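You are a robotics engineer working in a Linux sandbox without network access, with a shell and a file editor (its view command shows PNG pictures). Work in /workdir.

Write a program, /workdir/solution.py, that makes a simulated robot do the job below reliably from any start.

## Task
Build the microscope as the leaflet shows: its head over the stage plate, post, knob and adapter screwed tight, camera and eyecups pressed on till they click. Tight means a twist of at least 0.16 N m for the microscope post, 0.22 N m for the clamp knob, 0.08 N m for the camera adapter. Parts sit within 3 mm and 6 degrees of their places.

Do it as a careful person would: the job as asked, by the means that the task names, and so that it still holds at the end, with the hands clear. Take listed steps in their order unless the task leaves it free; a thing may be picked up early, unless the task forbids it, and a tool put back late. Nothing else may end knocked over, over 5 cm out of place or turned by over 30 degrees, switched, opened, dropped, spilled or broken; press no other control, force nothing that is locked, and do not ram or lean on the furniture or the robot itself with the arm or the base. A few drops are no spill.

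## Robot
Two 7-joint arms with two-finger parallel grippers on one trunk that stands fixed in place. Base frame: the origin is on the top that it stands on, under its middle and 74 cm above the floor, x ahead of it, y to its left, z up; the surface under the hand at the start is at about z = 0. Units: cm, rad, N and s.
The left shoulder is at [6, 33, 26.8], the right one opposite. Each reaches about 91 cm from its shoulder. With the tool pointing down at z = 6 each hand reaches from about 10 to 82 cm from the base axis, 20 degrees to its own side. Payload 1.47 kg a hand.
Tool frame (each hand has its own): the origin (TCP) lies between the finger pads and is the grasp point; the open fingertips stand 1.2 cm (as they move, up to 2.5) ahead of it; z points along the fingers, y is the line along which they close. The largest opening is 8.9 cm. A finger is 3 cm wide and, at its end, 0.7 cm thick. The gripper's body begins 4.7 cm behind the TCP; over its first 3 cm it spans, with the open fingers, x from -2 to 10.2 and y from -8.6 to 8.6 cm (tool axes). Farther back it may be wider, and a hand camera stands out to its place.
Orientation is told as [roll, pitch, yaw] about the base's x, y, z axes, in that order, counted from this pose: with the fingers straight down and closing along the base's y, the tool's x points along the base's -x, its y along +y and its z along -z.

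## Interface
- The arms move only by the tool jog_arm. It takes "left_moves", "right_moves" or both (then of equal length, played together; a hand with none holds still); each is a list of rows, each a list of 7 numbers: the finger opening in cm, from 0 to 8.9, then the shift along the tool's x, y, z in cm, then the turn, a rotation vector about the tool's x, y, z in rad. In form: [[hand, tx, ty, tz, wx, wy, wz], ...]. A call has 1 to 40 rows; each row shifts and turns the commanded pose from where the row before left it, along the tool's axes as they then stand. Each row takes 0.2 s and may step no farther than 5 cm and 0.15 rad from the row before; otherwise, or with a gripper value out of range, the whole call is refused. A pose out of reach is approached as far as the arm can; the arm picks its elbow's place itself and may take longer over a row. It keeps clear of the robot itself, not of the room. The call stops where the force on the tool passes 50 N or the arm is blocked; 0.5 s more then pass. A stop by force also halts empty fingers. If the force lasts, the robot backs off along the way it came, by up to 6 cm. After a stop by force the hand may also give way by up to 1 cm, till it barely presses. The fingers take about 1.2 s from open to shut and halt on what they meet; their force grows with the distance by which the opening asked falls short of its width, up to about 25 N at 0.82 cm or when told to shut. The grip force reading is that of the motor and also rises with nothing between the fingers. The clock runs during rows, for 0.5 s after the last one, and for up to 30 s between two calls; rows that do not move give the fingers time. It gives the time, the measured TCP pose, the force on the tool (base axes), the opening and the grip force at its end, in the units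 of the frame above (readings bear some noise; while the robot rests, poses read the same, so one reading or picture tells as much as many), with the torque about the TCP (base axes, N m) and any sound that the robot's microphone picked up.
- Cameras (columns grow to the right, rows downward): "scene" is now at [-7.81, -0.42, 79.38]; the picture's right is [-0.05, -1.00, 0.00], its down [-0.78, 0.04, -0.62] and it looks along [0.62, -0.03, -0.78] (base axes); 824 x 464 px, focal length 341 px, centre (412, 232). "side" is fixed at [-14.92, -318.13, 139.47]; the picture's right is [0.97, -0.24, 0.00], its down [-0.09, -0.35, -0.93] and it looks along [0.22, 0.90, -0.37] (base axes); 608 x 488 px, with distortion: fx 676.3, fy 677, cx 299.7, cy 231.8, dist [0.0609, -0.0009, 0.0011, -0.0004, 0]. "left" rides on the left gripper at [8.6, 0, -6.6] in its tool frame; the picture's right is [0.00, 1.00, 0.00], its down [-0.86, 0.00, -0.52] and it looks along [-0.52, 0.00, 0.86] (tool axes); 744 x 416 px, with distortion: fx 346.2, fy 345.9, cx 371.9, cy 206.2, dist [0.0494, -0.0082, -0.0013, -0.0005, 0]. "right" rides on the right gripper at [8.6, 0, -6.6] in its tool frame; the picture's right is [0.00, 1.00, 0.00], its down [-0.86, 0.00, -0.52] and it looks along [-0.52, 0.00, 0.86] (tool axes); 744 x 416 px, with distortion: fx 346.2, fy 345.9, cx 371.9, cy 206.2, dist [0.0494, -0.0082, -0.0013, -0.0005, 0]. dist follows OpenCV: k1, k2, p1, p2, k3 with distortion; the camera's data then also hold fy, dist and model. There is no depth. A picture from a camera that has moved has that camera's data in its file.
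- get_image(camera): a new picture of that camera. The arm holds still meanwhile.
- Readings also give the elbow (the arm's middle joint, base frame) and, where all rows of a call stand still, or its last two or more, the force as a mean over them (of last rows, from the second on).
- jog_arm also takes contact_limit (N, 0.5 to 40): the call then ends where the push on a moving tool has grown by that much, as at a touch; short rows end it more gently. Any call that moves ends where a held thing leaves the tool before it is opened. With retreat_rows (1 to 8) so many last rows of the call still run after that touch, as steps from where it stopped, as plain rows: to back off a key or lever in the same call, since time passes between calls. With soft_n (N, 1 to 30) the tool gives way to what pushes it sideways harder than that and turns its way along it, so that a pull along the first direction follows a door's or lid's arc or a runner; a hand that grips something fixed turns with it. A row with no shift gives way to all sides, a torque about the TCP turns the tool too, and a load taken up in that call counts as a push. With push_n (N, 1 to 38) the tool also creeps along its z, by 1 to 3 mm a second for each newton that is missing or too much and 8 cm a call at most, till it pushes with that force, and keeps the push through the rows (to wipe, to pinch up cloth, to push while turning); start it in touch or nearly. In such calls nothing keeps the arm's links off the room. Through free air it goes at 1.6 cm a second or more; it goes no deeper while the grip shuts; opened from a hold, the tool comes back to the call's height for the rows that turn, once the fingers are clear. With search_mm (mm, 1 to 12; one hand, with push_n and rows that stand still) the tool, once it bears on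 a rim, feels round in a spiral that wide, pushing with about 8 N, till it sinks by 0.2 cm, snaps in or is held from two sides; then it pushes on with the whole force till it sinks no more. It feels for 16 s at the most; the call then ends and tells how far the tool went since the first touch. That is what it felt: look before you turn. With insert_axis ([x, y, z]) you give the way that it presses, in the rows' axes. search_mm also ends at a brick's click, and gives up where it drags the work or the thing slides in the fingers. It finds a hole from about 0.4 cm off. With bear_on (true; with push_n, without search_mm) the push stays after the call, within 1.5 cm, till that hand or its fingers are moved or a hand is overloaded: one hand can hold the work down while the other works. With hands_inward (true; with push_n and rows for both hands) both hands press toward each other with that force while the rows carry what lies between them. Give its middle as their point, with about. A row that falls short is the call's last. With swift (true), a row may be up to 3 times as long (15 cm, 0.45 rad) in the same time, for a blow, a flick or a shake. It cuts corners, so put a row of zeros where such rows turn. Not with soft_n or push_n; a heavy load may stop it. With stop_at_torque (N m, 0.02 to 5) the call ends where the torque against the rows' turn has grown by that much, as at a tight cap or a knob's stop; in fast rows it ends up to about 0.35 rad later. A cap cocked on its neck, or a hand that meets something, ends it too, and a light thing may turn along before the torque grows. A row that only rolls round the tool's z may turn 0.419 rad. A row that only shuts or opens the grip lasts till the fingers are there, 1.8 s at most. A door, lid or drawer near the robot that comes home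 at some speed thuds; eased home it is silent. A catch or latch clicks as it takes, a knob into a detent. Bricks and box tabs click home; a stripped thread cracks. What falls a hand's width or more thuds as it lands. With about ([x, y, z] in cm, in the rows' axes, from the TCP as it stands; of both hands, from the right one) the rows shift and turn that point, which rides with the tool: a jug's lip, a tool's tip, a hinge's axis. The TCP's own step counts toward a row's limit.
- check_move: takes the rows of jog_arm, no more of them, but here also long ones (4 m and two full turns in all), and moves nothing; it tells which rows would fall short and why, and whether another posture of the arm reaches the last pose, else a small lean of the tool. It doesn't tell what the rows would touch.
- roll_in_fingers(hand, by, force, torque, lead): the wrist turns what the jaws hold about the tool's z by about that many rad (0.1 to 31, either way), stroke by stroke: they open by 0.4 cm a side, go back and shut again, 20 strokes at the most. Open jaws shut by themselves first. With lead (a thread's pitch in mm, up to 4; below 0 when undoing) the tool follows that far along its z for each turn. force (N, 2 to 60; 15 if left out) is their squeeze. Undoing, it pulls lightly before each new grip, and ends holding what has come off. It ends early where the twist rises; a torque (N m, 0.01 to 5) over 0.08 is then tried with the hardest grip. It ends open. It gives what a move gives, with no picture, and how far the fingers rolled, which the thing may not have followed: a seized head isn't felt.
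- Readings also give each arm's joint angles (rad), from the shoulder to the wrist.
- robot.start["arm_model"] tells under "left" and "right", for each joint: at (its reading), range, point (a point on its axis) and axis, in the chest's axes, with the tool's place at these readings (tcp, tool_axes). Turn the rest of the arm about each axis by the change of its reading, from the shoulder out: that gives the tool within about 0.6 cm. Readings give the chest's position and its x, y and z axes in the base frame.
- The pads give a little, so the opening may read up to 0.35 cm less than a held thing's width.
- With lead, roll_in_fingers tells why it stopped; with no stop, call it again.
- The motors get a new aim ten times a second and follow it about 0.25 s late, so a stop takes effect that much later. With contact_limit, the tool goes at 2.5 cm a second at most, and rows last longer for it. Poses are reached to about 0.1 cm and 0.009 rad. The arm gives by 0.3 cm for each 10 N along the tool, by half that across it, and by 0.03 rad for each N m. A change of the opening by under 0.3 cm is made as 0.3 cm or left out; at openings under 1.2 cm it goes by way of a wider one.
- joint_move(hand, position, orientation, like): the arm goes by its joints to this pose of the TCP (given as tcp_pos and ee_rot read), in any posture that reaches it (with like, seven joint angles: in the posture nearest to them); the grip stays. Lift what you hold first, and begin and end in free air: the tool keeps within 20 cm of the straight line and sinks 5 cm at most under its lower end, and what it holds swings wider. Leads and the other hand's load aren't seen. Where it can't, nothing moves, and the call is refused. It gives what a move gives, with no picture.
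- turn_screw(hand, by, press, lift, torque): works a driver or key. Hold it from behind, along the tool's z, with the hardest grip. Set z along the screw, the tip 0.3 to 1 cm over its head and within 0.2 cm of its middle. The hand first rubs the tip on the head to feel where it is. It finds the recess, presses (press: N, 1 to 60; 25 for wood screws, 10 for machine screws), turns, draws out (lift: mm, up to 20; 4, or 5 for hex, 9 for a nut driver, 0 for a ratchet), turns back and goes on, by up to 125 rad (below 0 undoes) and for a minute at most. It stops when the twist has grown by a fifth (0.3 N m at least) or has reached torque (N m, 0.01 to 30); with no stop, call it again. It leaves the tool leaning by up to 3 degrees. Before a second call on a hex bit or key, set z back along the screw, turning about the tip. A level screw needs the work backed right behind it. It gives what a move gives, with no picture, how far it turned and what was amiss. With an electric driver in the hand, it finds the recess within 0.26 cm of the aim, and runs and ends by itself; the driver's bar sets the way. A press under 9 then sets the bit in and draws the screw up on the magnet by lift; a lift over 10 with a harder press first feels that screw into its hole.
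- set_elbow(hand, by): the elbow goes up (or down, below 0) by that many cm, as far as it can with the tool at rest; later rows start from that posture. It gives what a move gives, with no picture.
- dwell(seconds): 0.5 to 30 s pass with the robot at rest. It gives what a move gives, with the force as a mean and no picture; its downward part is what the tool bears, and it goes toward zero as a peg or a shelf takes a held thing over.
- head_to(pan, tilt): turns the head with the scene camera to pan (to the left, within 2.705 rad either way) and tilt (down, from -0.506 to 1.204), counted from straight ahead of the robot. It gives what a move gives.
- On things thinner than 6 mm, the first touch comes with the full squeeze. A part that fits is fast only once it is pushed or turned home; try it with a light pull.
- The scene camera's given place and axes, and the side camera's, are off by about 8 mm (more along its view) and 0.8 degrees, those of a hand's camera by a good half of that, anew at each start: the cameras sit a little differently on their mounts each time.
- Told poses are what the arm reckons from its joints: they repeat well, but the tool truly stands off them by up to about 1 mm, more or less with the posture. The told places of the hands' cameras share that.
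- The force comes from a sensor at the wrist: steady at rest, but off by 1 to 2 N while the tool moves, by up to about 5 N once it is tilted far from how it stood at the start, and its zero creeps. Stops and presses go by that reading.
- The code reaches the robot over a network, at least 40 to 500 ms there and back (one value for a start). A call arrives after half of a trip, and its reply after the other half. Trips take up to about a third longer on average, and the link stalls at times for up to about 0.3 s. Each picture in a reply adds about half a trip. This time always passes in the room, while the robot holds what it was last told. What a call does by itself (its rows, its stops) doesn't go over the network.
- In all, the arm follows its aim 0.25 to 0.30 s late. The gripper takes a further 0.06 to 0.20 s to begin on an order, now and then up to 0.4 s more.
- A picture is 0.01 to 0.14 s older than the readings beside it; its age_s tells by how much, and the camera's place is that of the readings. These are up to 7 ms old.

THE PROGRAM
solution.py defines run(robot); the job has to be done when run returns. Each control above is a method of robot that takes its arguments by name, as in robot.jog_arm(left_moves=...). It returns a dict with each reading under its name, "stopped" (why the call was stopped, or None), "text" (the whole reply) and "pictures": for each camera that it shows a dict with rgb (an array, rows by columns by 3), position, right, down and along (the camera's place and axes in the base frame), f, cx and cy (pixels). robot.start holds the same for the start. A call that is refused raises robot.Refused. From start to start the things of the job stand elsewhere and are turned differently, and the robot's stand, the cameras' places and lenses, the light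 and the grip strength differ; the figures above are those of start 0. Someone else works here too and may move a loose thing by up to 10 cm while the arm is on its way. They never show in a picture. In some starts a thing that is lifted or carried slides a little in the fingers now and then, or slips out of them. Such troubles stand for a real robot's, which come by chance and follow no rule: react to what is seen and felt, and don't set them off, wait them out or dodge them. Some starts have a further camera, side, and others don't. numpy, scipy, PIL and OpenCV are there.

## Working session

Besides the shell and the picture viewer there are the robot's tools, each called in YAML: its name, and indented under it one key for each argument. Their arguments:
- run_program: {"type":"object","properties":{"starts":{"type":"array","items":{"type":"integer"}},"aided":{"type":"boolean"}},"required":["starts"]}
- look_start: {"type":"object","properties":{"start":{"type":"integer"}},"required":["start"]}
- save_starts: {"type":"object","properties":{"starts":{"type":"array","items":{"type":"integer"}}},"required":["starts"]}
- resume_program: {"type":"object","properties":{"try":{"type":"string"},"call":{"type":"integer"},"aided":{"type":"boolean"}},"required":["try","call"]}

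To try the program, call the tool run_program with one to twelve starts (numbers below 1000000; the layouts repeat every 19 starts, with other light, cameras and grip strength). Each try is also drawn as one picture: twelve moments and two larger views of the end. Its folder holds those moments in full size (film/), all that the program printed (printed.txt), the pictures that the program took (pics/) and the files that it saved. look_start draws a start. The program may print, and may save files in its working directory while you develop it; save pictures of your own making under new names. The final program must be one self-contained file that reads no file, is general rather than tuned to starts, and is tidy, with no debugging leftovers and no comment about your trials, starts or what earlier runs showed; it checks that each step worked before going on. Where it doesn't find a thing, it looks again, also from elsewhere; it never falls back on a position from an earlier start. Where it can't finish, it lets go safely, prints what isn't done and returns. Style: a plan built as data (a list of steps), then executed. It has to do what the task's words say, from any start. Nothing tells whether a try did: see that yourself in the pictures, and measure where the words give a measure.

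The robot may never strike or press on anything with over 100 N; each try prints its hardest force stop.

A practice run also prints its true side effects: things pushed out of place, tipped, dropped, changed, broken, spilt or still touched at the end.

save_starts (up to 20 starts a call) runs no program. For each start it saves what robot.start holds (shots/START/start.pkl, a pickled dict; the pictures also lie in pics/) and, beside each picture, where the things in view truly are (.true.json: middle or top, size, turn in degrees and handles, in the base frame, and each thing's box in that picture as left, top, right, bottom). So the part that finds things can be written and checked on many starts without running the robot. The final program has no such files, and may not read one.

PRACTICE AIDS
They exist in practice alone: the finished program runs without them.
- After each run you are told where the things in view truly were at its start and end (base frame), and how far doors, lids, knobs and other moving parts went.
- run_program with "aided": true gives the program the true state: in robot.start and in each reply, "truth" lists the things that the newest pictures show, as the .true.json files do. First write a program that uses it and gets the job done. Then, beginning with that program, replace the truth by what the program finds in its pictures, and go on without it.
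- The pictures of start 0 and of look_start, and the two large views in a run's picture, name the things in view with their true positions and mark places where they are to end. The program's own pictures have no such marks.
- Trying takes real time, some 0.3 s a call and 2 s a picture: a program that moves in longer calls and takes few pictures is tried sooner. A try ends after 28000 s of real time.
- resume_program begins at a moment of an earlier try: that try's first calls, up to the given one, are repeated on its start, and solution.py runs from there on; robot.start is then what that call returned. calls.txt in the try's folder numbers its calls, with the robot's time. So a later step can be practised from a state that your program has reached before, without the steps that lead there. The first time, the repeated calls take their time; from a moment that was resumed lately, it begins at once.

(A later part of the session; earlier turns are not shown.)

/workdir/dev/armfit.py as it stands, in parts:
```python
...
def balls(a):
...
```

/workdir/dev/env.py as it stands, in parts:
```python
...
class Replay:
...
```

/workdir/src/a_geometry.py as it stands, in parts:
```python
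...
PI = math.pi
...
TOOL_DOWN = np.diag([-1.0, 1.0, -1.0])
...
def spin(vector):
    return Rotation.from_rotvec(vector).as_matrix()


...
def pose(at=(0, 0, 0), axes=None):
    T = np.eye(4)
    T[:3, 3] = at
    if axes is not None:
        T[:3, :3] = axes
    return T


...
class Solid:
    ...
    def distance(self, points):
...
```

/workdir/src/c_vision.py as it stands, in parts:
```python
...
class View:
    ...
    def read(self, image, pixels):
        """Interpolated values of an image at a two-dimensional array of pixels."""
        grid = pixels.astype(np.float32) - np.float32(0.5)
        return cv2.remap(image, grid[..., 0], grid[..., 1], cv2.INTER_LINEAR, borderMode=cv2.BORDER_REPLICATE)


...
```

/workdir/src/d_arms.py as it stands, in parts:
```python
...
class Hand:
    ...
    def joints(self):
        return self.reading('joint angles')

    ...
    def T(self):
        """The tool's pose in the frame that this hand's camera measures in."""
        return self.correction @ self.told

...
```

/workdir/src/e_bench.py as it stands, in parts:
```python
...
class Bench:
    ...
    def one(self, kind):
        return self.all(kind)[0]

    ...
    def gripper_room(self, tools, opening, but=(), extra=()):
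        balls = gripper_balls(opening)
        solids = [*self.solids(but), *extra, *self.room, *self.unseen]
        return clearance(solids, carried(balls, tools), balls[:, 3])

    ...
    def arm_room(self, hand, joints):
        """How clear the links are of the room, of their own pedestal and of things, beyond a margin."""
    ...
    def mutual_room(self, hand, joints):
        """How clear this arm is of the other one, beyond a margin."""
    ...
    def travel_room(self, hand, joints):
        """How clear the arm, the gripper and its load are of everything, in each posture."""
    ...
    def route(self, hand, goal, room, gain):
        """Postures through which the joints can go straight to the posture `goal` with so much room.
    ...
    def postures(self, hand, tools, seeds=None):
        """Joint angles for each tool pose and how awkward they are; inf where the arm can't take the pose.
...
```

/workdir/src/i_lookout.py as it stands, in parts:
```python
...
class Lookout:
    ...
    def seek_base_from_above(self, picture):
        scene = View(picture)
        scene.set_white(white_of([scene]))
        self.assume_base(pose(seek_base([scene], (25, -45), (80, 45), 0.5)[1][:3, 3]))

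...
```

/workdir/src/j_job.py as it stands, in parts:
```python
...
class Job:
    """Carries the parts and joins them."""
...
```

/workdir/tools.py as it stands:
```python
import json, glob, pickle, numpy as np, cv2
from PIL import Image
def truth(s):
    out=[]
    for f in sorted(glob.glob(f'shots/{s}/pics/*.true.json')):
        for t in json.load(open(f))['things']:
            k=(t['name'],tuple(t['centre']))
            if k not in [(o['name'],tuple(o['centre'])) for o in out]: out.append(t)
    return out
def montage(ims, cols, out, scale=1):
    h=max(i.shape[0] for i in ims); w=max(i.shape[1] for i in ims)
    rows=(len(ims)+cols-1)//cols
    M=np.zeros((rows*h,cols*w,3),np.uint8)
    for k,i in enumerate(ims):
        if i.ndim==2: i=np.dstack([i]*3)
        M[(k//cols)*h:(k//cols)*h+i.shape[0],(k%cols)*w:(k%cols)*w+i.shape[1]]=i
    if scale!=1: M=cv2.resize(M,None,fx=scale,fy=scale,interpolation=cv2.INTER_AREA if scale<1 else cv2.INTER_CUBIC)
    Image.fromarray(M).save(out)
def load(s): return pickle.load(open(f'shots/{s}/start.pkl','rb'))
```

```bash
cd /workdir && cat > dev/tr.py <<'E'
import pickle,sys,glob
a=sys.argv[1].split('_'); d=glob.glob(f'/workdir/runs/{int(a[0]):03d}_start'+(a[1] if len(a)>1 else '*'))[0]
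log=pickle.load(open(d+'/log.pkl','rb')); names=sys.argv[2].split(','); lo=int(sys.argv[3]) if len(sys.argv)>3 else 0
last={}
for i,(n,a,r) in enumerate(log):
    if isinstance(r,dict) and r.get('truth') and i>=lo:
        for nm in names:
            cur=sorted((tuple(t['centre']),t['yaw'],t.get('tilt')) for t in r['truth'] if nm in t['name'])
            if cur and cur!=last.get(nm): print(i,n,nm,*cur); last[nm]=cur
E
python3 dev/tr.py 25_39 'focus arm,base,head,adapter' 290 | cut -c1-150 | head -80; grep -E "TROUBLE|STOP|offset|swung|hold|roll|microscope" runs/025_start38/notes.txt | cut -c1-220
```

```text
290 jog_arm focus arm ((48.6, 11.9, 16.3), 90.0, 1)
290 jog_arm base ((51.5, 11.9, 2.2), 90.0, 0)
290 jog_arm head ((43.8, -17.3, 6.6), 75.0, 0)
290 jog_arm adapter ((60.3, 44.8, 2.4), -147.0, 27)
314 roll_in_fingers focus arm ((48.6, 11.8, 16.2), 89.0, 1)
315 roll_in_fingers focus arm ((48.6, 11.8, 16.2), 88.0, 1)
316 roll_in_fingers focus arm ((48.5, 11.7, 16.3), 87.0, 0)
339 jog_arm focus arm ((48.5, 11.9, 16.3), 90.0, 0)
340 jog_arm focus arm ((48.5, 12.0, 16.3), 91.0, 0)
349 roll_in_fingers base ((51.5, 12.0, 2.2), 90.0, 0)
367 jog_arm head ((43.9, -17.4, 11.6), 75.0, 0)
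368 joint_move head ((54.4, 12.2, 30.6), 91.0, 1)
369 joint_move head ((54.4, 12.2, 22.6), 90.0, 1)
371 jog_arm head ((54.2, 12.0, 21.4), 90.0, 1)
372 jog_arm head ((54.2, 12.1, 17.0), 90.0, 1)
373 jog_arm head ((54.3, 12.1, 17.0), 90.0, 0)
374 jog_arm head ((54.2, 12.1, 17.0), 90.0, 0)
390 jog_arm adapter ((60.2, 44.8, 2.4), -148.0, 26)
391 jog_arm adapter ((60.2, 44.9, 7.5), -148.0, 26)
392 joint_move adapter ((51.3, 31.6, 37.7), 148.0, 2)
393 joint_move adapter ((52.1, 12.2, 24.1), 126.0, 0)
395 jog_arm adapter ((51.8, 12.1, 22.9), 126.0, 0)
396 jog_arm adapter ((52.0, 12.1, 22.0), 126.0, 0)
398 roll_in_fingers head ((54.3, 12.0, 17.0), 88.0, 0)
398 roll_in_fingers adapter ((52.1, 12.0, 21.8), 124.0, 0)
426 jog_arm focus arm ((48.6, 12.0, 16.3), 91.0, 0)
428 jog_arm focus arm ((48.5, 12.0, 16.3), 91.0, 0)
452 jog_arm head ((54.2, 12.0, 17.0), 89.0, 0)
452 jog_arm adapter ((52.0, 12.0, 21.8), 125.0, 0)
501 jog_arm head ((54.2, 12.0, 17.0), 90.0, 0)
501 jog_arm adapter ((52.0, 12.0, 21.8), 126.0, 0)
528 jog_arm head ((54.2, 12.0, 17.0), 91.0, 0)
530 jog_arm adapter ((52.0, 12.0, 21.8), 127.0, 0)
531 jog_arm head ((54.2, 12.1, 17.0), 92.0, 0)
532 jog_arm adapter ((51.9, 12.0, 21.8), 128.0, 0)
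533 jog_arm base ((51.4, 12.0, 2.2), 90.0, 0)
533 jog_arm head ((54.1, 12.1, 17.0), 92.0, 0)
562 jog_arm focus arm ((48.4, 12.0, 16.3), 91.0, 0)
576 jog_arm head ((54.2, 12.1, 17.0), 90.0, 0)
576 jog_arm adapter ((52.0, 12.1, 21.8), 125.0, 0)
[59] microscope [[-0.03 -0.01  0.05 -0.04 -0.05  0.01]] 0.70
[105] microscope [[-0.15 -0.02 -0.02  0.1  -0.03  0.12]] 0.57
[156] microscope [[ 0.17  0.03  0.03 -0.11 -0.03 -0.12]] 0.64
[201] roll 31 18.33 None 
[202] roll 31 18.68 the twist at the wrist rose to the torque asked for 
[208] microscope [[ 0.03  0.03  0.02 -0.16 -0.01  0.  ]] 0.63
[236] microscope [[-0.16 -0.04 -0.12  0.11 -0.01  0.11]] 0.52
[263] microscope [[ 0.19 -0.04  0.06  0.08  0.01 -0.15]] 0.62
[282] roll 31 19.37 None 
[283] roll 31 35.61 None 
[284] roll 31 38.78 the twist at the wrist rose to the torque asked for 
[290] microscope [[-0.    0.09 -0.01 -0.12 -0.1   0.  ] /  [-0.03  0.05 -0.    0.74 -0.93 -0.29]] 0.59
[290] offset focus arm over the stage 0.08
[318] microscope [[-0.17 -0.05 -0.01  0.01 -0.09  0.13] /  [ 0.01  0.02 -0.01 -0.25  0.03  0.2 ]] 0.66
[339] roll 31 12.71 the twist at the wrist rose to the torque asked for 
[345] microscope [[-0.03  0.02 -0.05  0.03 -0.08  0.02] /  [-0.03  0.01  0.01 -0.11 -0.26  0.02] /  [ 0.02 -0.01  0.01 -0.03  0.34 -0.7 ]] 0.59
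[373] microscope [[ 0.19  0.03 -0.   -0.15 -0.14 -0.16] /  [ 0.02 -0.02  0.01  0.16 -0.05  0.14] /  [ 0.02 -0.    0.01  0.03 -0.03 -0.27]] 0.59
[410] microscope [[-0.21 -0.05 -0.    0.05 -0.1   0.08] /  [ 0.   -0.02 -0.01 -0.15  0.29  0.14] /  [-0.08 -0.03  0.02 -0.07 -0.1  -0.11]] 0.55
[437] microscope [[-0.01  0.05 -0.01 -0.14 -0.01  0.04] /  [-0.   -0.01  0.    0.16 -0.07 -0.05] /  [-0.01  0.01  0.01  0.11  0.08 -0.45]] 0.59
[437] offset head straight -0.02
[472] microscope [[ 0.05 -0.07  0.    0.   -0.1  -0.11] /  [ 0.02 -0.01  0.01  0.01 -0.14  0.55] /  [ 0.03  0.01  0.01 -0.2   0.27  2.1 ]] 0.56
[507] microscope [[-0.19  0.06  0.   -0.07 -0.08  0.23] /  [-0.    0.01 -0.   -0.05 -0.04 -0.24] /  [-0.01 -0.01 -0.    0.12 -0.09 -1.78]] 0.56
[507] offset head straight at the end 0.16
[507] hold eyecup 0.66 right 5
[515] swung None [0.3 0.5 0.9]
[522] microscope [[ 0.12  0.04  0.05  0.05 -0.02  0.02] /  [-0.04 -0.02 -0.02 -0.03  0.28  0.04] /  [-0.03  0.01 -0.01  0.02 -0.32  0.57]] 0.54
[522] offset head straight at the end 0.09
```

run_program:
  starts: [42,43,44,45,46,47]
  aided: true

```text
start 42: the program ran to its end; ended at 1483 s after 566 calls; force stops 0; side effects: none; picture: runs/026_start42/film.png
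truly, at the start (base frame, cm): stage plate middle [45.2, 32.5, 1.1], turned 130.0 degrees; spot lamp middle [56.4, -23.5, 1.5], turned -53.0 degrees; spot lamp middle [65.9, -3.7, 1.5], turned -39.0 degrees; spacer sleeve middle [60.6, -13.8, 6.2], turned 102.0 degrees; focus arm middle [45.9, -13.5, 3.7], turned 90.0 degrees; microscope head middle [45.2, -24.2, 6.6], turned 90.0 degrees; eyepiece middle [41.5, 21.5, 3.2], turned 90.0 degrees; eyepiece middle [48.0, 21.5, 3.2], turned 90.0 degrees; microscope post middle [51.3, 15.2, 2.4], turned 90.0 degrees; clamp knob middle [67.1, 22.1, 1.4], turned 10.0 degrees; eyecup middle [54.7, 21.5, 1.5], turned 90.0 degrees; eyecup middle [61.5, 21.5, 1.5], turned 90.0 degrees; camera adapter middle [68.8, 13.1, 1.9], turned -106.0 degrees; microscope camera middle [53.1, 35.4, 2.3], turned -84.0 degrees; microscope leaflet middle [20.7, 3.4, 13.3], turned 82.0 degrees; microscope base middle [51.5, 2.0, 2.2], turned 90.0 degrees
truly, at the end (base frame, cm): stage plate middle [52.1, 2.0, 2.7], turned 100.0 degrees; spot lamp middle [52.0, -3.0, 6.1], turned 90.0 degrees; spot lamp middle [52.1, 6.9, 6.1], turned -90.0 degrees; spacer sleeve middle [43.6, 2.0, 7.8], turned 117.0 degrees; focus arm middle [48.5, 2.0, 16.3], turned 90.0 degrees; microscope head middle [54.2, 1.9, 17.0], turned 90.0 degrees; eyepiece middle [59.3, 5.1, 22.3], turned -157.0 degrees; eyepiece middle [59.4, -1.1, 22.3], turned 162.0 degrees; microscope post middle [43.6, 2.0, 11.4], turned -43.0 degrees; clamp knob middle [43.6, 2.0, 20.2], turned -99.0 degrees; eyecup middle [61.3, -1.1, 24.2], turned 130.0 degrees; eyecup middle [61.2, 5.1, 24.2], turned 81.0 degrees; camera adapter middle [52.0, 1.9, 21.8], turned -107.0 degrees;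 microscope camera middle [52.0, 1.9, 24.8], turned 172.0 degrees
truly, parts that move: postal box inner wall turns from 90 (shut) to 0 (open) degrees: 0 at the start, 0 to 0 on the way, 0 at the end; postal box front wall turns from 90 (shut) to 0 (open) degrees: -0 at the start, -0 to -0 on the way, -0 at the end
The microscope is built.
cpu 139

start 43: the program ran to its end; ended at 1246 s after 510 calls; force stops 0; side effects: none; picture: runs/026_start43/film.png
truly, at the start (base frame, cm): stage plate middle [39.9, 20.4, 1.1], turned -103.0 degrees; spot lamp middle [62.9, -23.4, 1.5], turned 15.0 degrees; spot lamp middle [67.0, -29.9, 1.2], turned 105.0 degrees; spacer sleeve middle [57.8, -22.1, 6.2], turned -29.0 degrees; focus arm middle [45.9, -23.5, 3.7], turned 90.0 degrees; microscope head middle [39.1, -37.5, 6.6], turned -87.0 degrees; eyepiece middle [39.7, 12.3, 3.2], turned 140.0 degrees; eyepiece middle [48.0, 11.5, 3.2], turned 90.0 degrees; microscope post middle [51.3, 5.1, 2.4], turned 90.0 degrees; clamp knob middle [51.5, 31.1, 1.0], turned -125.0 degrees; eyecup middle [54.7, 11.5, 1.5], turned 90.0 degrees; eyecup middle [61.5, 11.5, 1.5], turned 90.0 degrees; camera adapter middle [68.8, -7.0, 1.9], turned 100.0 degrees; microscope camera middle [60.1, 25.0, 2.4], turned -21.0 degrees; microscope leaflet middle [23.2, 0.3, 13.3], turned 89.0 degrees; microscope base middle [51.5, -8.0, 2.2], turned 90.0 degrees
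truly, at the end (base frame, cm): stage plate middle [51.9, -7.9, 2.7], turned -134.0 degrees; spot lamp middle [52.0, -3.0, 6.1], turned -90.0 degrees; spot lamp middle [51.8, -12.9, 6.1], turned 90.0 degrees; spacer sleeve middle [43.5, -7.8, 7.8], turned -45.0 degrees; focus arm middle [48.3, -8.0, 16.3], turned 89.0 degrees; microscope head middle [54.0, -8.0, 17.0], turned 89.0 degrees; eyepiece middle [59.2, -11.2, 22.4], turned 25.0 degrees; eyepiece middle [59.2, -5.0, 22.3], turned 107.0 degrees; microscope post middle [43.5, -7.9, 11.4], turned 73.0 degrees; clamp knob middle [43.5, -7.9, 20.2], turned -154.0 degrees; eyecup middle [61.1, -11.2, 24.2], turned 115.0 degrees; eyecup middle [61.1, -5.0, 24.2], turned 91.0 degrees; camera adapter middle [51.8, -8.0, 21.8], turned 100.0 degrees; microscope camera middle [51.8, -8.0, 24.8], turned -127.0 degrees
The microscope is built.
cpu 130

start 44: the program ran to its end; ended at 1318 s after 556 calls; force stops 0; side effects: none; picture: runs/026_start44/film.png
truly, at the start (base frame, cm): stage plate middle [36.4, 35.7, 0.8], turned -66.0 degrees; spot lamp middle [65.3, -16.3, 1.5], turned -21.0 degrees; spot lamp middle [66.6, 3.8, 1.3], turned -59.0 degrees; spacer sleeve middle [61.5, -13.5, 6.2], turned 90.0 degrees; focus arm middle [45.9, -13.5, 3.7], turned 90.0 degrees; microscope head middle [50.4, -25.9, 6.6], turned -18.0 degrees; eyepiece middle [41.5, 21.5, 3.2], turned 90.0 degrees; eyepiece middle [48.0, 21.5, 3.2], turned 90.0 degrees; microscope post middle [51.3, 15.1, 2.4], turned 90.0 degrees; clamp knob middle [65.4, 38.6, 1.0], turned -1.0 degrees; eyecup middle [54.5, 22.8, 1.5], turned -133.0 degrees; eyecup middle [61.5, 21.5, 1.5], turned 90.0 degrees; camera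 adapter middle [69.7, 24.8, 1.9], turned 149.0 degrees; microscope camera middle [53.0, 33.2, 2.6], turned -1.0 degrees; microscope base middle [51.5, 2.0, 2.2], turned 90.0 degrees; work tray middle [51.5, 2.0, 1.1], turned 90.0 degrees
truly, at the end (base frame, cm): stage plate middle [52.0, 1.9, 2.7], turned -66.0 degrees; spot lamp middle [52.0, -3.0, 6.1], turned 90.0 degrees; spot lamp middle [52.0, 6.9, 6.1], turned -90.0 degrees; spacer sleeve middle [43.6, 2.0, 7.8], turned 28.0 degrees; focus arm middle [48.4, 2.0, 16.3], turned 91.0 degrees; microscope head middle [54.1, 2.1, 17.0], turned 90.0 degrees; eyepiece middle [59.2, -1.1, 22.3], turned 147.0 degrees; eyepiece middle [59.3, 5.1, 22.3], turned 123.0 degrees; microscope post middle [43.6, 1.9, 11.4], turned -31.0 degrees; clamp knob middle [43.6, 1.9, 20.2], turned -70.0 degrees; eyecup middle [61.2, 5.1, 24.2], turned -131.0 degrees; eyecup middle [61.1, -1.1, 24.2], turned 102.0 degrees; camera adapter middle [51.9, 2.1, 21.8], turned 119.0 degrees; microscope camera middle [51.9, 2.1, 24.8], turned -30.0 degrees
The microscope is built.
cpu 120

start 45: the program ran to its end; ended at 1382 s after 528 calls; force stops 0; side effects: none; picture: runs/026_start45/film.png
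truly, at the start (base frame, cm): stage plate middle [47.3, 37.9, 0.4], turned -98.0 degrees; spot lamp middle [63.4, -21.3, 1.5], turned 102.0 degrees; spot lamp middle [69.4, -1.5, 0.8], turned -135.0 degrees; spacer sleeve middle [62.7, -10.9, 6.2], turned -153.0 degrees; focus arm middle [45.9, -13.5, 3.7], turned 90.0 degrees; microscope head middle [41.2, -27.4, 6.6], turned 158.0 degrees; eyepiece middle [41.5, 21.5, 3.2], turned 90.0 degrees; eyepiece middle [48.0, 21.5, 3.2], turned 90.0 degrees; microscope post middle [51.3, 15.2, 2.4], turned 90.0 degrees; clamp knob middle [57.2, 35.0, 1.4], turned -129.0 degrees; eyecup middle [54.7, 21.5, 1.5], turned 90.0 degrees; eyecup middle [63.0, 20.5, 1.5], turned -145.0 degrees; camera adapter middle [69.4, 14.4, 1.9], turned 167.0 degrees; microscope camera middle [67.5, 33.2, 2.3], turned -13.0 degrees; microscope leaflet middle [21.0, -2.6, 13.3], turned 93.0 degrees; microscope base middle [51.5, 2.0, 2.2], turned 90.0 degrees
truly, at the end (base frame, cm): stage plate middle [52.0, 2.0, 2.7], turned -144.0 degrees; spot lamp middle [52.0, -2.9, 6.1], turned 90.0 degrees; spot lamp middle [52.0, 7.0, 6.1], turned -90.0 degrees; spacer sleeve middle [43.6, 2.1, 7.8], turned -153.0 degrees; focus arm middle [48.5, 2.1, 16.3], turned 91.0 degrees; microscope head middle [54.2, 2.2, 17.0], turned 89.0 degrees; eyepiece middle [59.3, -1.0, 22.3], turned 160.0 degrees; eyepiece middle [59.3, 5.2, 22.3], turned 124.0 degrees; microscope post middle [43.6, 2.1, 11.4], turned -138.0 degrees; clamp knob middle [43.6, 2.1, 20.2], turned 60.0 degrees; eyecup middle [61.2, 5.2, 24.2], turned 80.0 degrees; eyecup middle [61.2, -1.0, 24.2], turned -127.0 degrees; camera adapter middle [52.0, 2.2, 21.8], turned 137.0 degrees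; microscope camera middle [52.0, 2.2, 24.8], turned -25.0 degrees
The microscope is built.
cpu 127

start 46: the program ran to its end; ended at 1504 s after 613 calls; force stops 0; side effects: none; picture: runs/026_start46/film.png
truly, at the start (base frame, cm): stage plate middle [52.1, 19.9, 1.1], turned -20.0 degrees; spot lamp middle [59.9, -34.3, 1.5], turned -35.0 degrees; spot lamp middle [70.0, -37.5, 0.8], turned 152.0 degrees; spacer sleeve middle [58.3, -21.7, 6.2], turned 92.0 degrees; focus arm middle [45.9, -23.5, 3.7], turned 90.0 degrees; microscope head middle [42.5, -39.9, 6.6], turned 5.0 degrees; eyepiece middle [42.7, 10.2, 3.2], turned -34.0 degrees; eyepiece middle [48.0, 11.5, 3.2], turned 90.0 degrees; microscope post middle [51.3, 5.1, 2.4], turned 90.0 degrees; clamp knob middle [44.4, 25.7, 1.3], turned 175.0 degrees; eyecup middle [54.7, 11.5, 1.5], turned 90.0 degrees; eyecup middle [61.5, 11.5, 1.5], turned 90.0 degrees; camera adapter middle [65.9, -9.4, 2.6], turned 90.0 degrees; microscope camera middle [65.9, 20.9, 2.6], turned 25.0 degrees; microscope base middle [51.5, -8.0, 2.2], turned 90.0 degrees; microscope leaflet middle [21.3, -6.0, 13.3], turned 93.0 degrees
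truly, at the end (base frame, cm): stage plate middle [51.9, -8.2, 2.7], turned -56.0 degrees; spot lamp middle [52.0, -3.2, 6.1], turned -91.0 degrees; spot lamp middle [51.8, -13.1, 6.1], turned 89.0 degrees; spacer sleeve middle [43.4, -8.0, 7.8], turned 76.0 degrees; focus arm middle [48.3, -8.1, 16.3], turned 89.0 degrees; microscope head middle [54.1, -8.2, 17.0], turned 89.0 degrees; eyepiece middle [59.2, -5.2, 22.3], turned 10.0 degrees; eyepiece middle [59.2, -11.4, 22.4], turned 129.0 degrees; microscope post middle [43.5, -8.0, 11.4], turned 158.0 degrees; clamp knob middle [43.5, -8.0, 20.2], turned -53.0 degrees; eyecup middle [61.1, -5.2, 24.2], turned 89.0 degrees; eyecup middle [61.0, -11.4, 24.2], turned 59.0 degrees; camera adapter middle [51.9, -8.2, 21.8], turned 165.0 degrees; microscope camera middle [51.9, -8.2, 24.8], turned -52.0 degrees
truly, parts that move: postal box right front ear turns from 90 (shut) to 0 (open) degrees: -0 at the start, -0 to -0 on the way, -0 at the end; postal box front wall turns from 90 (shut) to 0 (open) degrees: -0 at the start, -0 to -0 on the way, -0 at the end
The microscope is built.
cpu 158

start 47: the program ran to its end; ended at 0 s after 0 calls; force stops 0; side effects: none; picture: runs/026_start47/film.png
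truly, at the start (base frame, cm): stage plate middle [33.1, 35.9, 0.8], turned -29.0 degrees; spot lamp middle [62.3, -3.3, 1.2], turned 87.0 degrees; spot lamp middle [62.2, -24.5, 1.3], turned -37.0 degrees; spacer sleeve middle [56.3, -15.8, 6.2], turned 87.0 degrees; focus arm middle [40.9, -13.5, 3.7], turned 90.0 degrees; microscope head middle [40.2, -24.2, 6.6], turned 90.0 degrees; eyepiece middle [36.5, 21.5, 3.2], turned 90.0 degrees; eyepiece middle [42.7, 20.2, 3.2], turned -42.0 degrees; microscope post middle [46.2, 15.2, 2.4], turned 90.0 degrees; clamp knob middle [64.9, 7.5, 1.0], turned 138.0 degrees; eyecup middle [49.7, 21.5, 1.5], turned 90.0 degrees; eyecup middle [56.5, 21.5, 1.5], turned 90.0 degrees; camera adapter middle [54.6, 40.2, 1.9], turned 163.0 degrees; microscope camera middle [37.3, 26.9, 2.6], turned 17.0 degrees; microscope base middle [46.5, 2.0, 2.2], turned 90.0 degrees; work tray middle [46.5, 2.0, 1.1], turned 90.0 degrees
truly, at the end (base frame, cm): stage plate middle [33.1, 35.9, 0.8], turned -29.0 degrees; spot lamp middle [62.3, -3.3, 1.2], turned 87.0 degrees; spot lamp middle [62.2, -24.5, 1.3], turned -37.0 degrees; spacer sleeve middle [56.3, -15.8, 6.2], turned 87.0 degrees; focus arm middle [40.9, -13.5, 3.7], turned 90.0 degrees; microscope head middle [40.2, -24.2, 6.6], turned 90.0 degrees; eyepiece middle [36.5, 21.5, 3.2], turned 90.0 degrees; eyepiece middle [42.7, 20.2, 3.2], turned -42.0 degrees; microscope post middle [46.2, 15.2, 2.4], turned 90.0 degrees; clamp knob middle [64.9, 7.5, 1.0], turned 138.0 degrees; eyecup middle [49.7, 21.5, 1.5], turned 90.0 degrees; eyecup middle [56.5, 21.5, 1.5], turned 90.0 degrees; camera adapter middle [54.6, 40.2, 1.9], turned 163.0 degrees; microscope camera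 middle [37.3, 26.9, 2.6], turned 17.0 degrees; microscope base middle [46.5, 2.0, 2.2], turned 90.0 degrees; work tray middle [46.5, 2.0, 1.1], turned 90.0 degrees
Stopped: the left hand finds no way aside.
The hands are not clear: the left hand finds no way aside.
Not done: stage plate, left lamp, right lamp, post, sleeve, focus arm, clamp knob, focus arm over the stage, head, camera adapter, camera, left eyepiece, right eyepiece, head straight, left eyecup, right eyecup, head straight at the end.
cpu 12
```

```bash
cd /workdir && for s in 42 43 44 45 46; do echo "--- $s"; grep -E "TROUBLE|STOP|HEARD (thud|crack)|offset|Trace" runs/026_start$s/notes.txt | cut -c1-220; done; cat > dev/t22.py <<'E'
exec(open('/workdir/dev/env.py').read())
r=Replay(sys.argv[1]); job=Job(r); b=job.bench
job.lookout.seek_base_from_above(r.start['pictures']['scene'])
print(b.one('base').T[:3,3])
for h in job.hands:
    q=h.joints[None]; tools=h.arm.tools(q)
    print(h.side,q,h.T[:3,3],'grip',b.gripper_room(tools,h.width),'mutual',b.mutual_room(h,q),'arm',b.arm_room(h,q))
    side=min(42.0, b.one('mat').T[1, 3] + 38) if h.outward > 0 else 50.0
    places = np.array([(33, side, 42), (38, side - 4, 46), (30, side - 9, 48), (30, 29, 48), (30, 24, 48)])
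    tools = np.array([pose(place * (1, h.outward, 1), spin(Z * yaw) @ TOOL_DOWN) for place in places for yaw in np.arange(8) * PI / 4])
    q,c=b.postures(h,tools); print(c.reshape(5,8)); print(b.travel_room(h,q).reshape(5,8)); print(b.arm_room(h,q).reshape(5,8))
    i=np.argmin(c); print(q[i]); print(b.route(h,q[i],1.05,0.03))
    qs=np.linspace(h.joints,q[i],15); print(b.travel_room(h,qs))
E
python3 dev/t22.py 26_47
```

```text
--- 42
[279] TROUBLE the fingers missed the knob None ['', '']
[305] offset focus arm over the stage -0.34
[338] offset focus arm over the stage -0.01
[470] offset head straight -0.13
[551] offset head straight at the end -0.25
[564] offset head straight at the end -0.04
--- 43
[292] offset focus arm over the stage -0.12
[428] offset head straight -0.36
[441] offset head straight -0.11
[508] offset head straight at the end -0.09
--- 44
[278] offset focus arm over the stage -0.02
[425] offset head straight -0.26
[442] offset head straight -0.07
[506] offset head straight at the end 0.34
[512] TROUBLE the fingers missed the eyecup
[522] TROUBLE the fingers missed the eyecup
[539] offset head straight at the end 0.25
[554] offset head straight at the end 0.03
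--- 45
[301] offset focus arm over the stage 0.09
[445] offset head straight -0.04
[508] offset head straight at the end 0.21
[514] TROUBLE the fingers missed the eyecup
[527] offset head straight at the end 0.03
--- 46
[265] TROUBLE the focus arm does not go in None ['', '']
[315] TROUBLE the clamp knob is held askew None ['', '']
[362] offset focus arm over the stage 0.03
[399] TROUBLE the right hand finds no way with the adapter None ['', '']
[519] offset head straight -0.09
[583] offset head straight at the end 0.56
[588] TROUBLE the eyecup is not where it was
[595] TROUBLE the fingers missed the eyecup
[610] offset head straight at the end 0.03
[46.5  0.5  0.7]
left [[-0.99 -0.28  0.62  2.15  0.17  1.22  2.69]] [45.06 45.57 26.86] grip [2.25] mutual [29.84] arm [-3.07]
[[ inf  inf  inf  inf  inf  inf  inf  inf]
 [ inf  inf  inf  inf  inf  inf  inf  inf]
 [ inf 1.06 0.98 0.9  0.85 0.93 1.01 1.66]
 [ inf 1.   0.92 0.85 0.8  0.88 0.96 1.67]
 [2.01 0.55 0.48 0.4  0.39 0.47 0.55 1.81]]
[[-1.09 -1.09 -1.09 -1.1  -1.1  -1.1  -1.1  -1.1 ]
 [ 0.21  0.21  0.21  0.21  0.21  0.21  0.21  0.21]
 [ 1.49  1.49  1.49  1.49  1.49  1.49  1.49  1.49]
 [ 1.65  1.65  1.65  1.65  1.65  1.65  1.65  1.65]
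 [ 2.94  2.94  2.94  2.94  2.94  2.94  2.94  2.94]]
[[-2.09 -2.09 -2.09 -2.1  -2.1  -2.1  -2.1  -2.1 ]
 [-0.79 -0.79 -0.79 -0.79 -0.79 -0.79 -0.79 -0.79]
 [ 0.49  0.49  0.49  0.49  0.49  0.49  0.49  0.49]
 [ 0.65  0.65  0.65  0.65  0.65  0.65  0.65  0.65]
 [ 1.94  1.94  1.94  1.94  1.94  1.94  1.94  1.94]]
[ 0.36 -0.58  0.    1.82 -0.    1.9   0.36]
None
[-2.07 -1.52 -1.52 -2.09 -2.47 -2.51 -2.18 -1.65 -1.06 -0.42  0.26  0.97  1.71  2.46  2.94]
right [[ 0.12  0.24  0.52  1.41 -0.12  1.52 -2.51]] [51.46 -4.8  35.55] grip [3.] mutual [29.84] arm [0.98]
[[ inf 0.61 0.53 0.45 0.4  0.48 0.56 1.2 ]
 [ inf 0.5  0.42 0.34 0.29 0.37 0.44 0.97]
 [ inf  inf  inf  inf  inf  inf  inf  inf]
 [ inf 1.67 0.96 0.88 0.8  0.85 0.92 1.  ]
 [2.01 1.81 0.55 0.47 0.39 0.4  0.48 0.55]]
[[-2.65  3.    3.    3.    3.    3.    3.    3.  ]
 [-1.9   3.    3.    3.    3.    3.    3.    3.  ]
 [-1.88 -1.88 -1.88 -1.88 -1.88 -1.88 -1.88 -1.88]
 [ 1.65  1.65  1.65  1.65  1.65  1.65  1.65  1.65]
 [ 2.94  2.94  2.94  2.94  2.94  2.94  2.94  2.94]]
[[-3.65  2.16  2.16  2.16  2.16  2.16  2.16  2.16]
 [-2.9   2.41  2.41  2.41  2.41  2.41  2.41  2.41]
 [-2.88 -2.88 -2.88 -2.88 -2.88 -2.88 -2.88 -2.88]
 [ 0.65  0.65  0.65  0.65  0.65  0.65  0.65  0.65]
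 [ 1.94  1.94  1.94  1.94  1.94  1.94  1.94  1.94]]
[ 0.52 -0.46 -0.6   1.7  -0.26  1.82 -0.1 ]
[[ 0.12  0.24  0.52  1.41 -0.12  1.52 -2.51]
 [ 0.52 -0.46 -0.6   1.7  -0.26  1.82 -0.1 ]]
[1.98 2.23 2.39 2.47 2.56 2.64 2.73 2.81 2.9  2.98 3.   3.   3.   3.   3.  ]
```

```bash
cd /workdir && cat >> dev/t22.py <<'E'
h=job.hands[0]; arm=h.arm; q=h.joints[None]
q1=np.array([ 0.36,-0.58,0.,1.82,-0.,1.9,0.36])
for s in (0,0.15,0.3,0.4):
  q=(h.joints*(1-s)+s*q1)[None]
  bulk=arm.bulk(q)[0]
  for k,so in enumerate([*b.room,*b.unseen]):
    d=so.distance(bulk)-arm.balls[:,3]; d[arm.links==0]=9
    if d.min()<1: print(s,k,d.min(),arm.links[d.argmin()],bulk[d.argmin()])
E
python3 dev/t22.py 26_47 | tail -12
```

```text
 [ 0.65  0.65  0.65  0.65  0.65  0.65  0.65  0.65]
 [ 1.94  1.94  1.94  1.94  1.94  1.94  1.94  1.94]]
[ 0.52 -0.46 -0.6   1.7  -0.26  1.82 -0.1 ]
[[ 0.12  0.24  0.52  1.41 -0.12  1.52 -2.51]
 [ 0.52 -0.46 -0.6   1.7  -0.26  1.82 -0.1 ]]
[1.98 2.23 2.39 2.47 2.56 2.64 2.73 2.81 2.9  2.98 3.   3.   3.   3.   3.  ]
0 6 -2.0699359282603003 1 [11.26 27.15 27.04]
0.15 6 -1.5798501542288972 1 [13.12 29.39 25.49]
0.15 8 0.7058792526815001 1 [13.12 29.39 25.49]
0.3 6 -2.5071025051554505 1 [12.29 28.06 25.61]
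0.3 8 0.9582157992261546 1 [12.29 28.06 25.61]
0.4 6 -2.343577518920033 1 [11.6  27.27 25.68]
```

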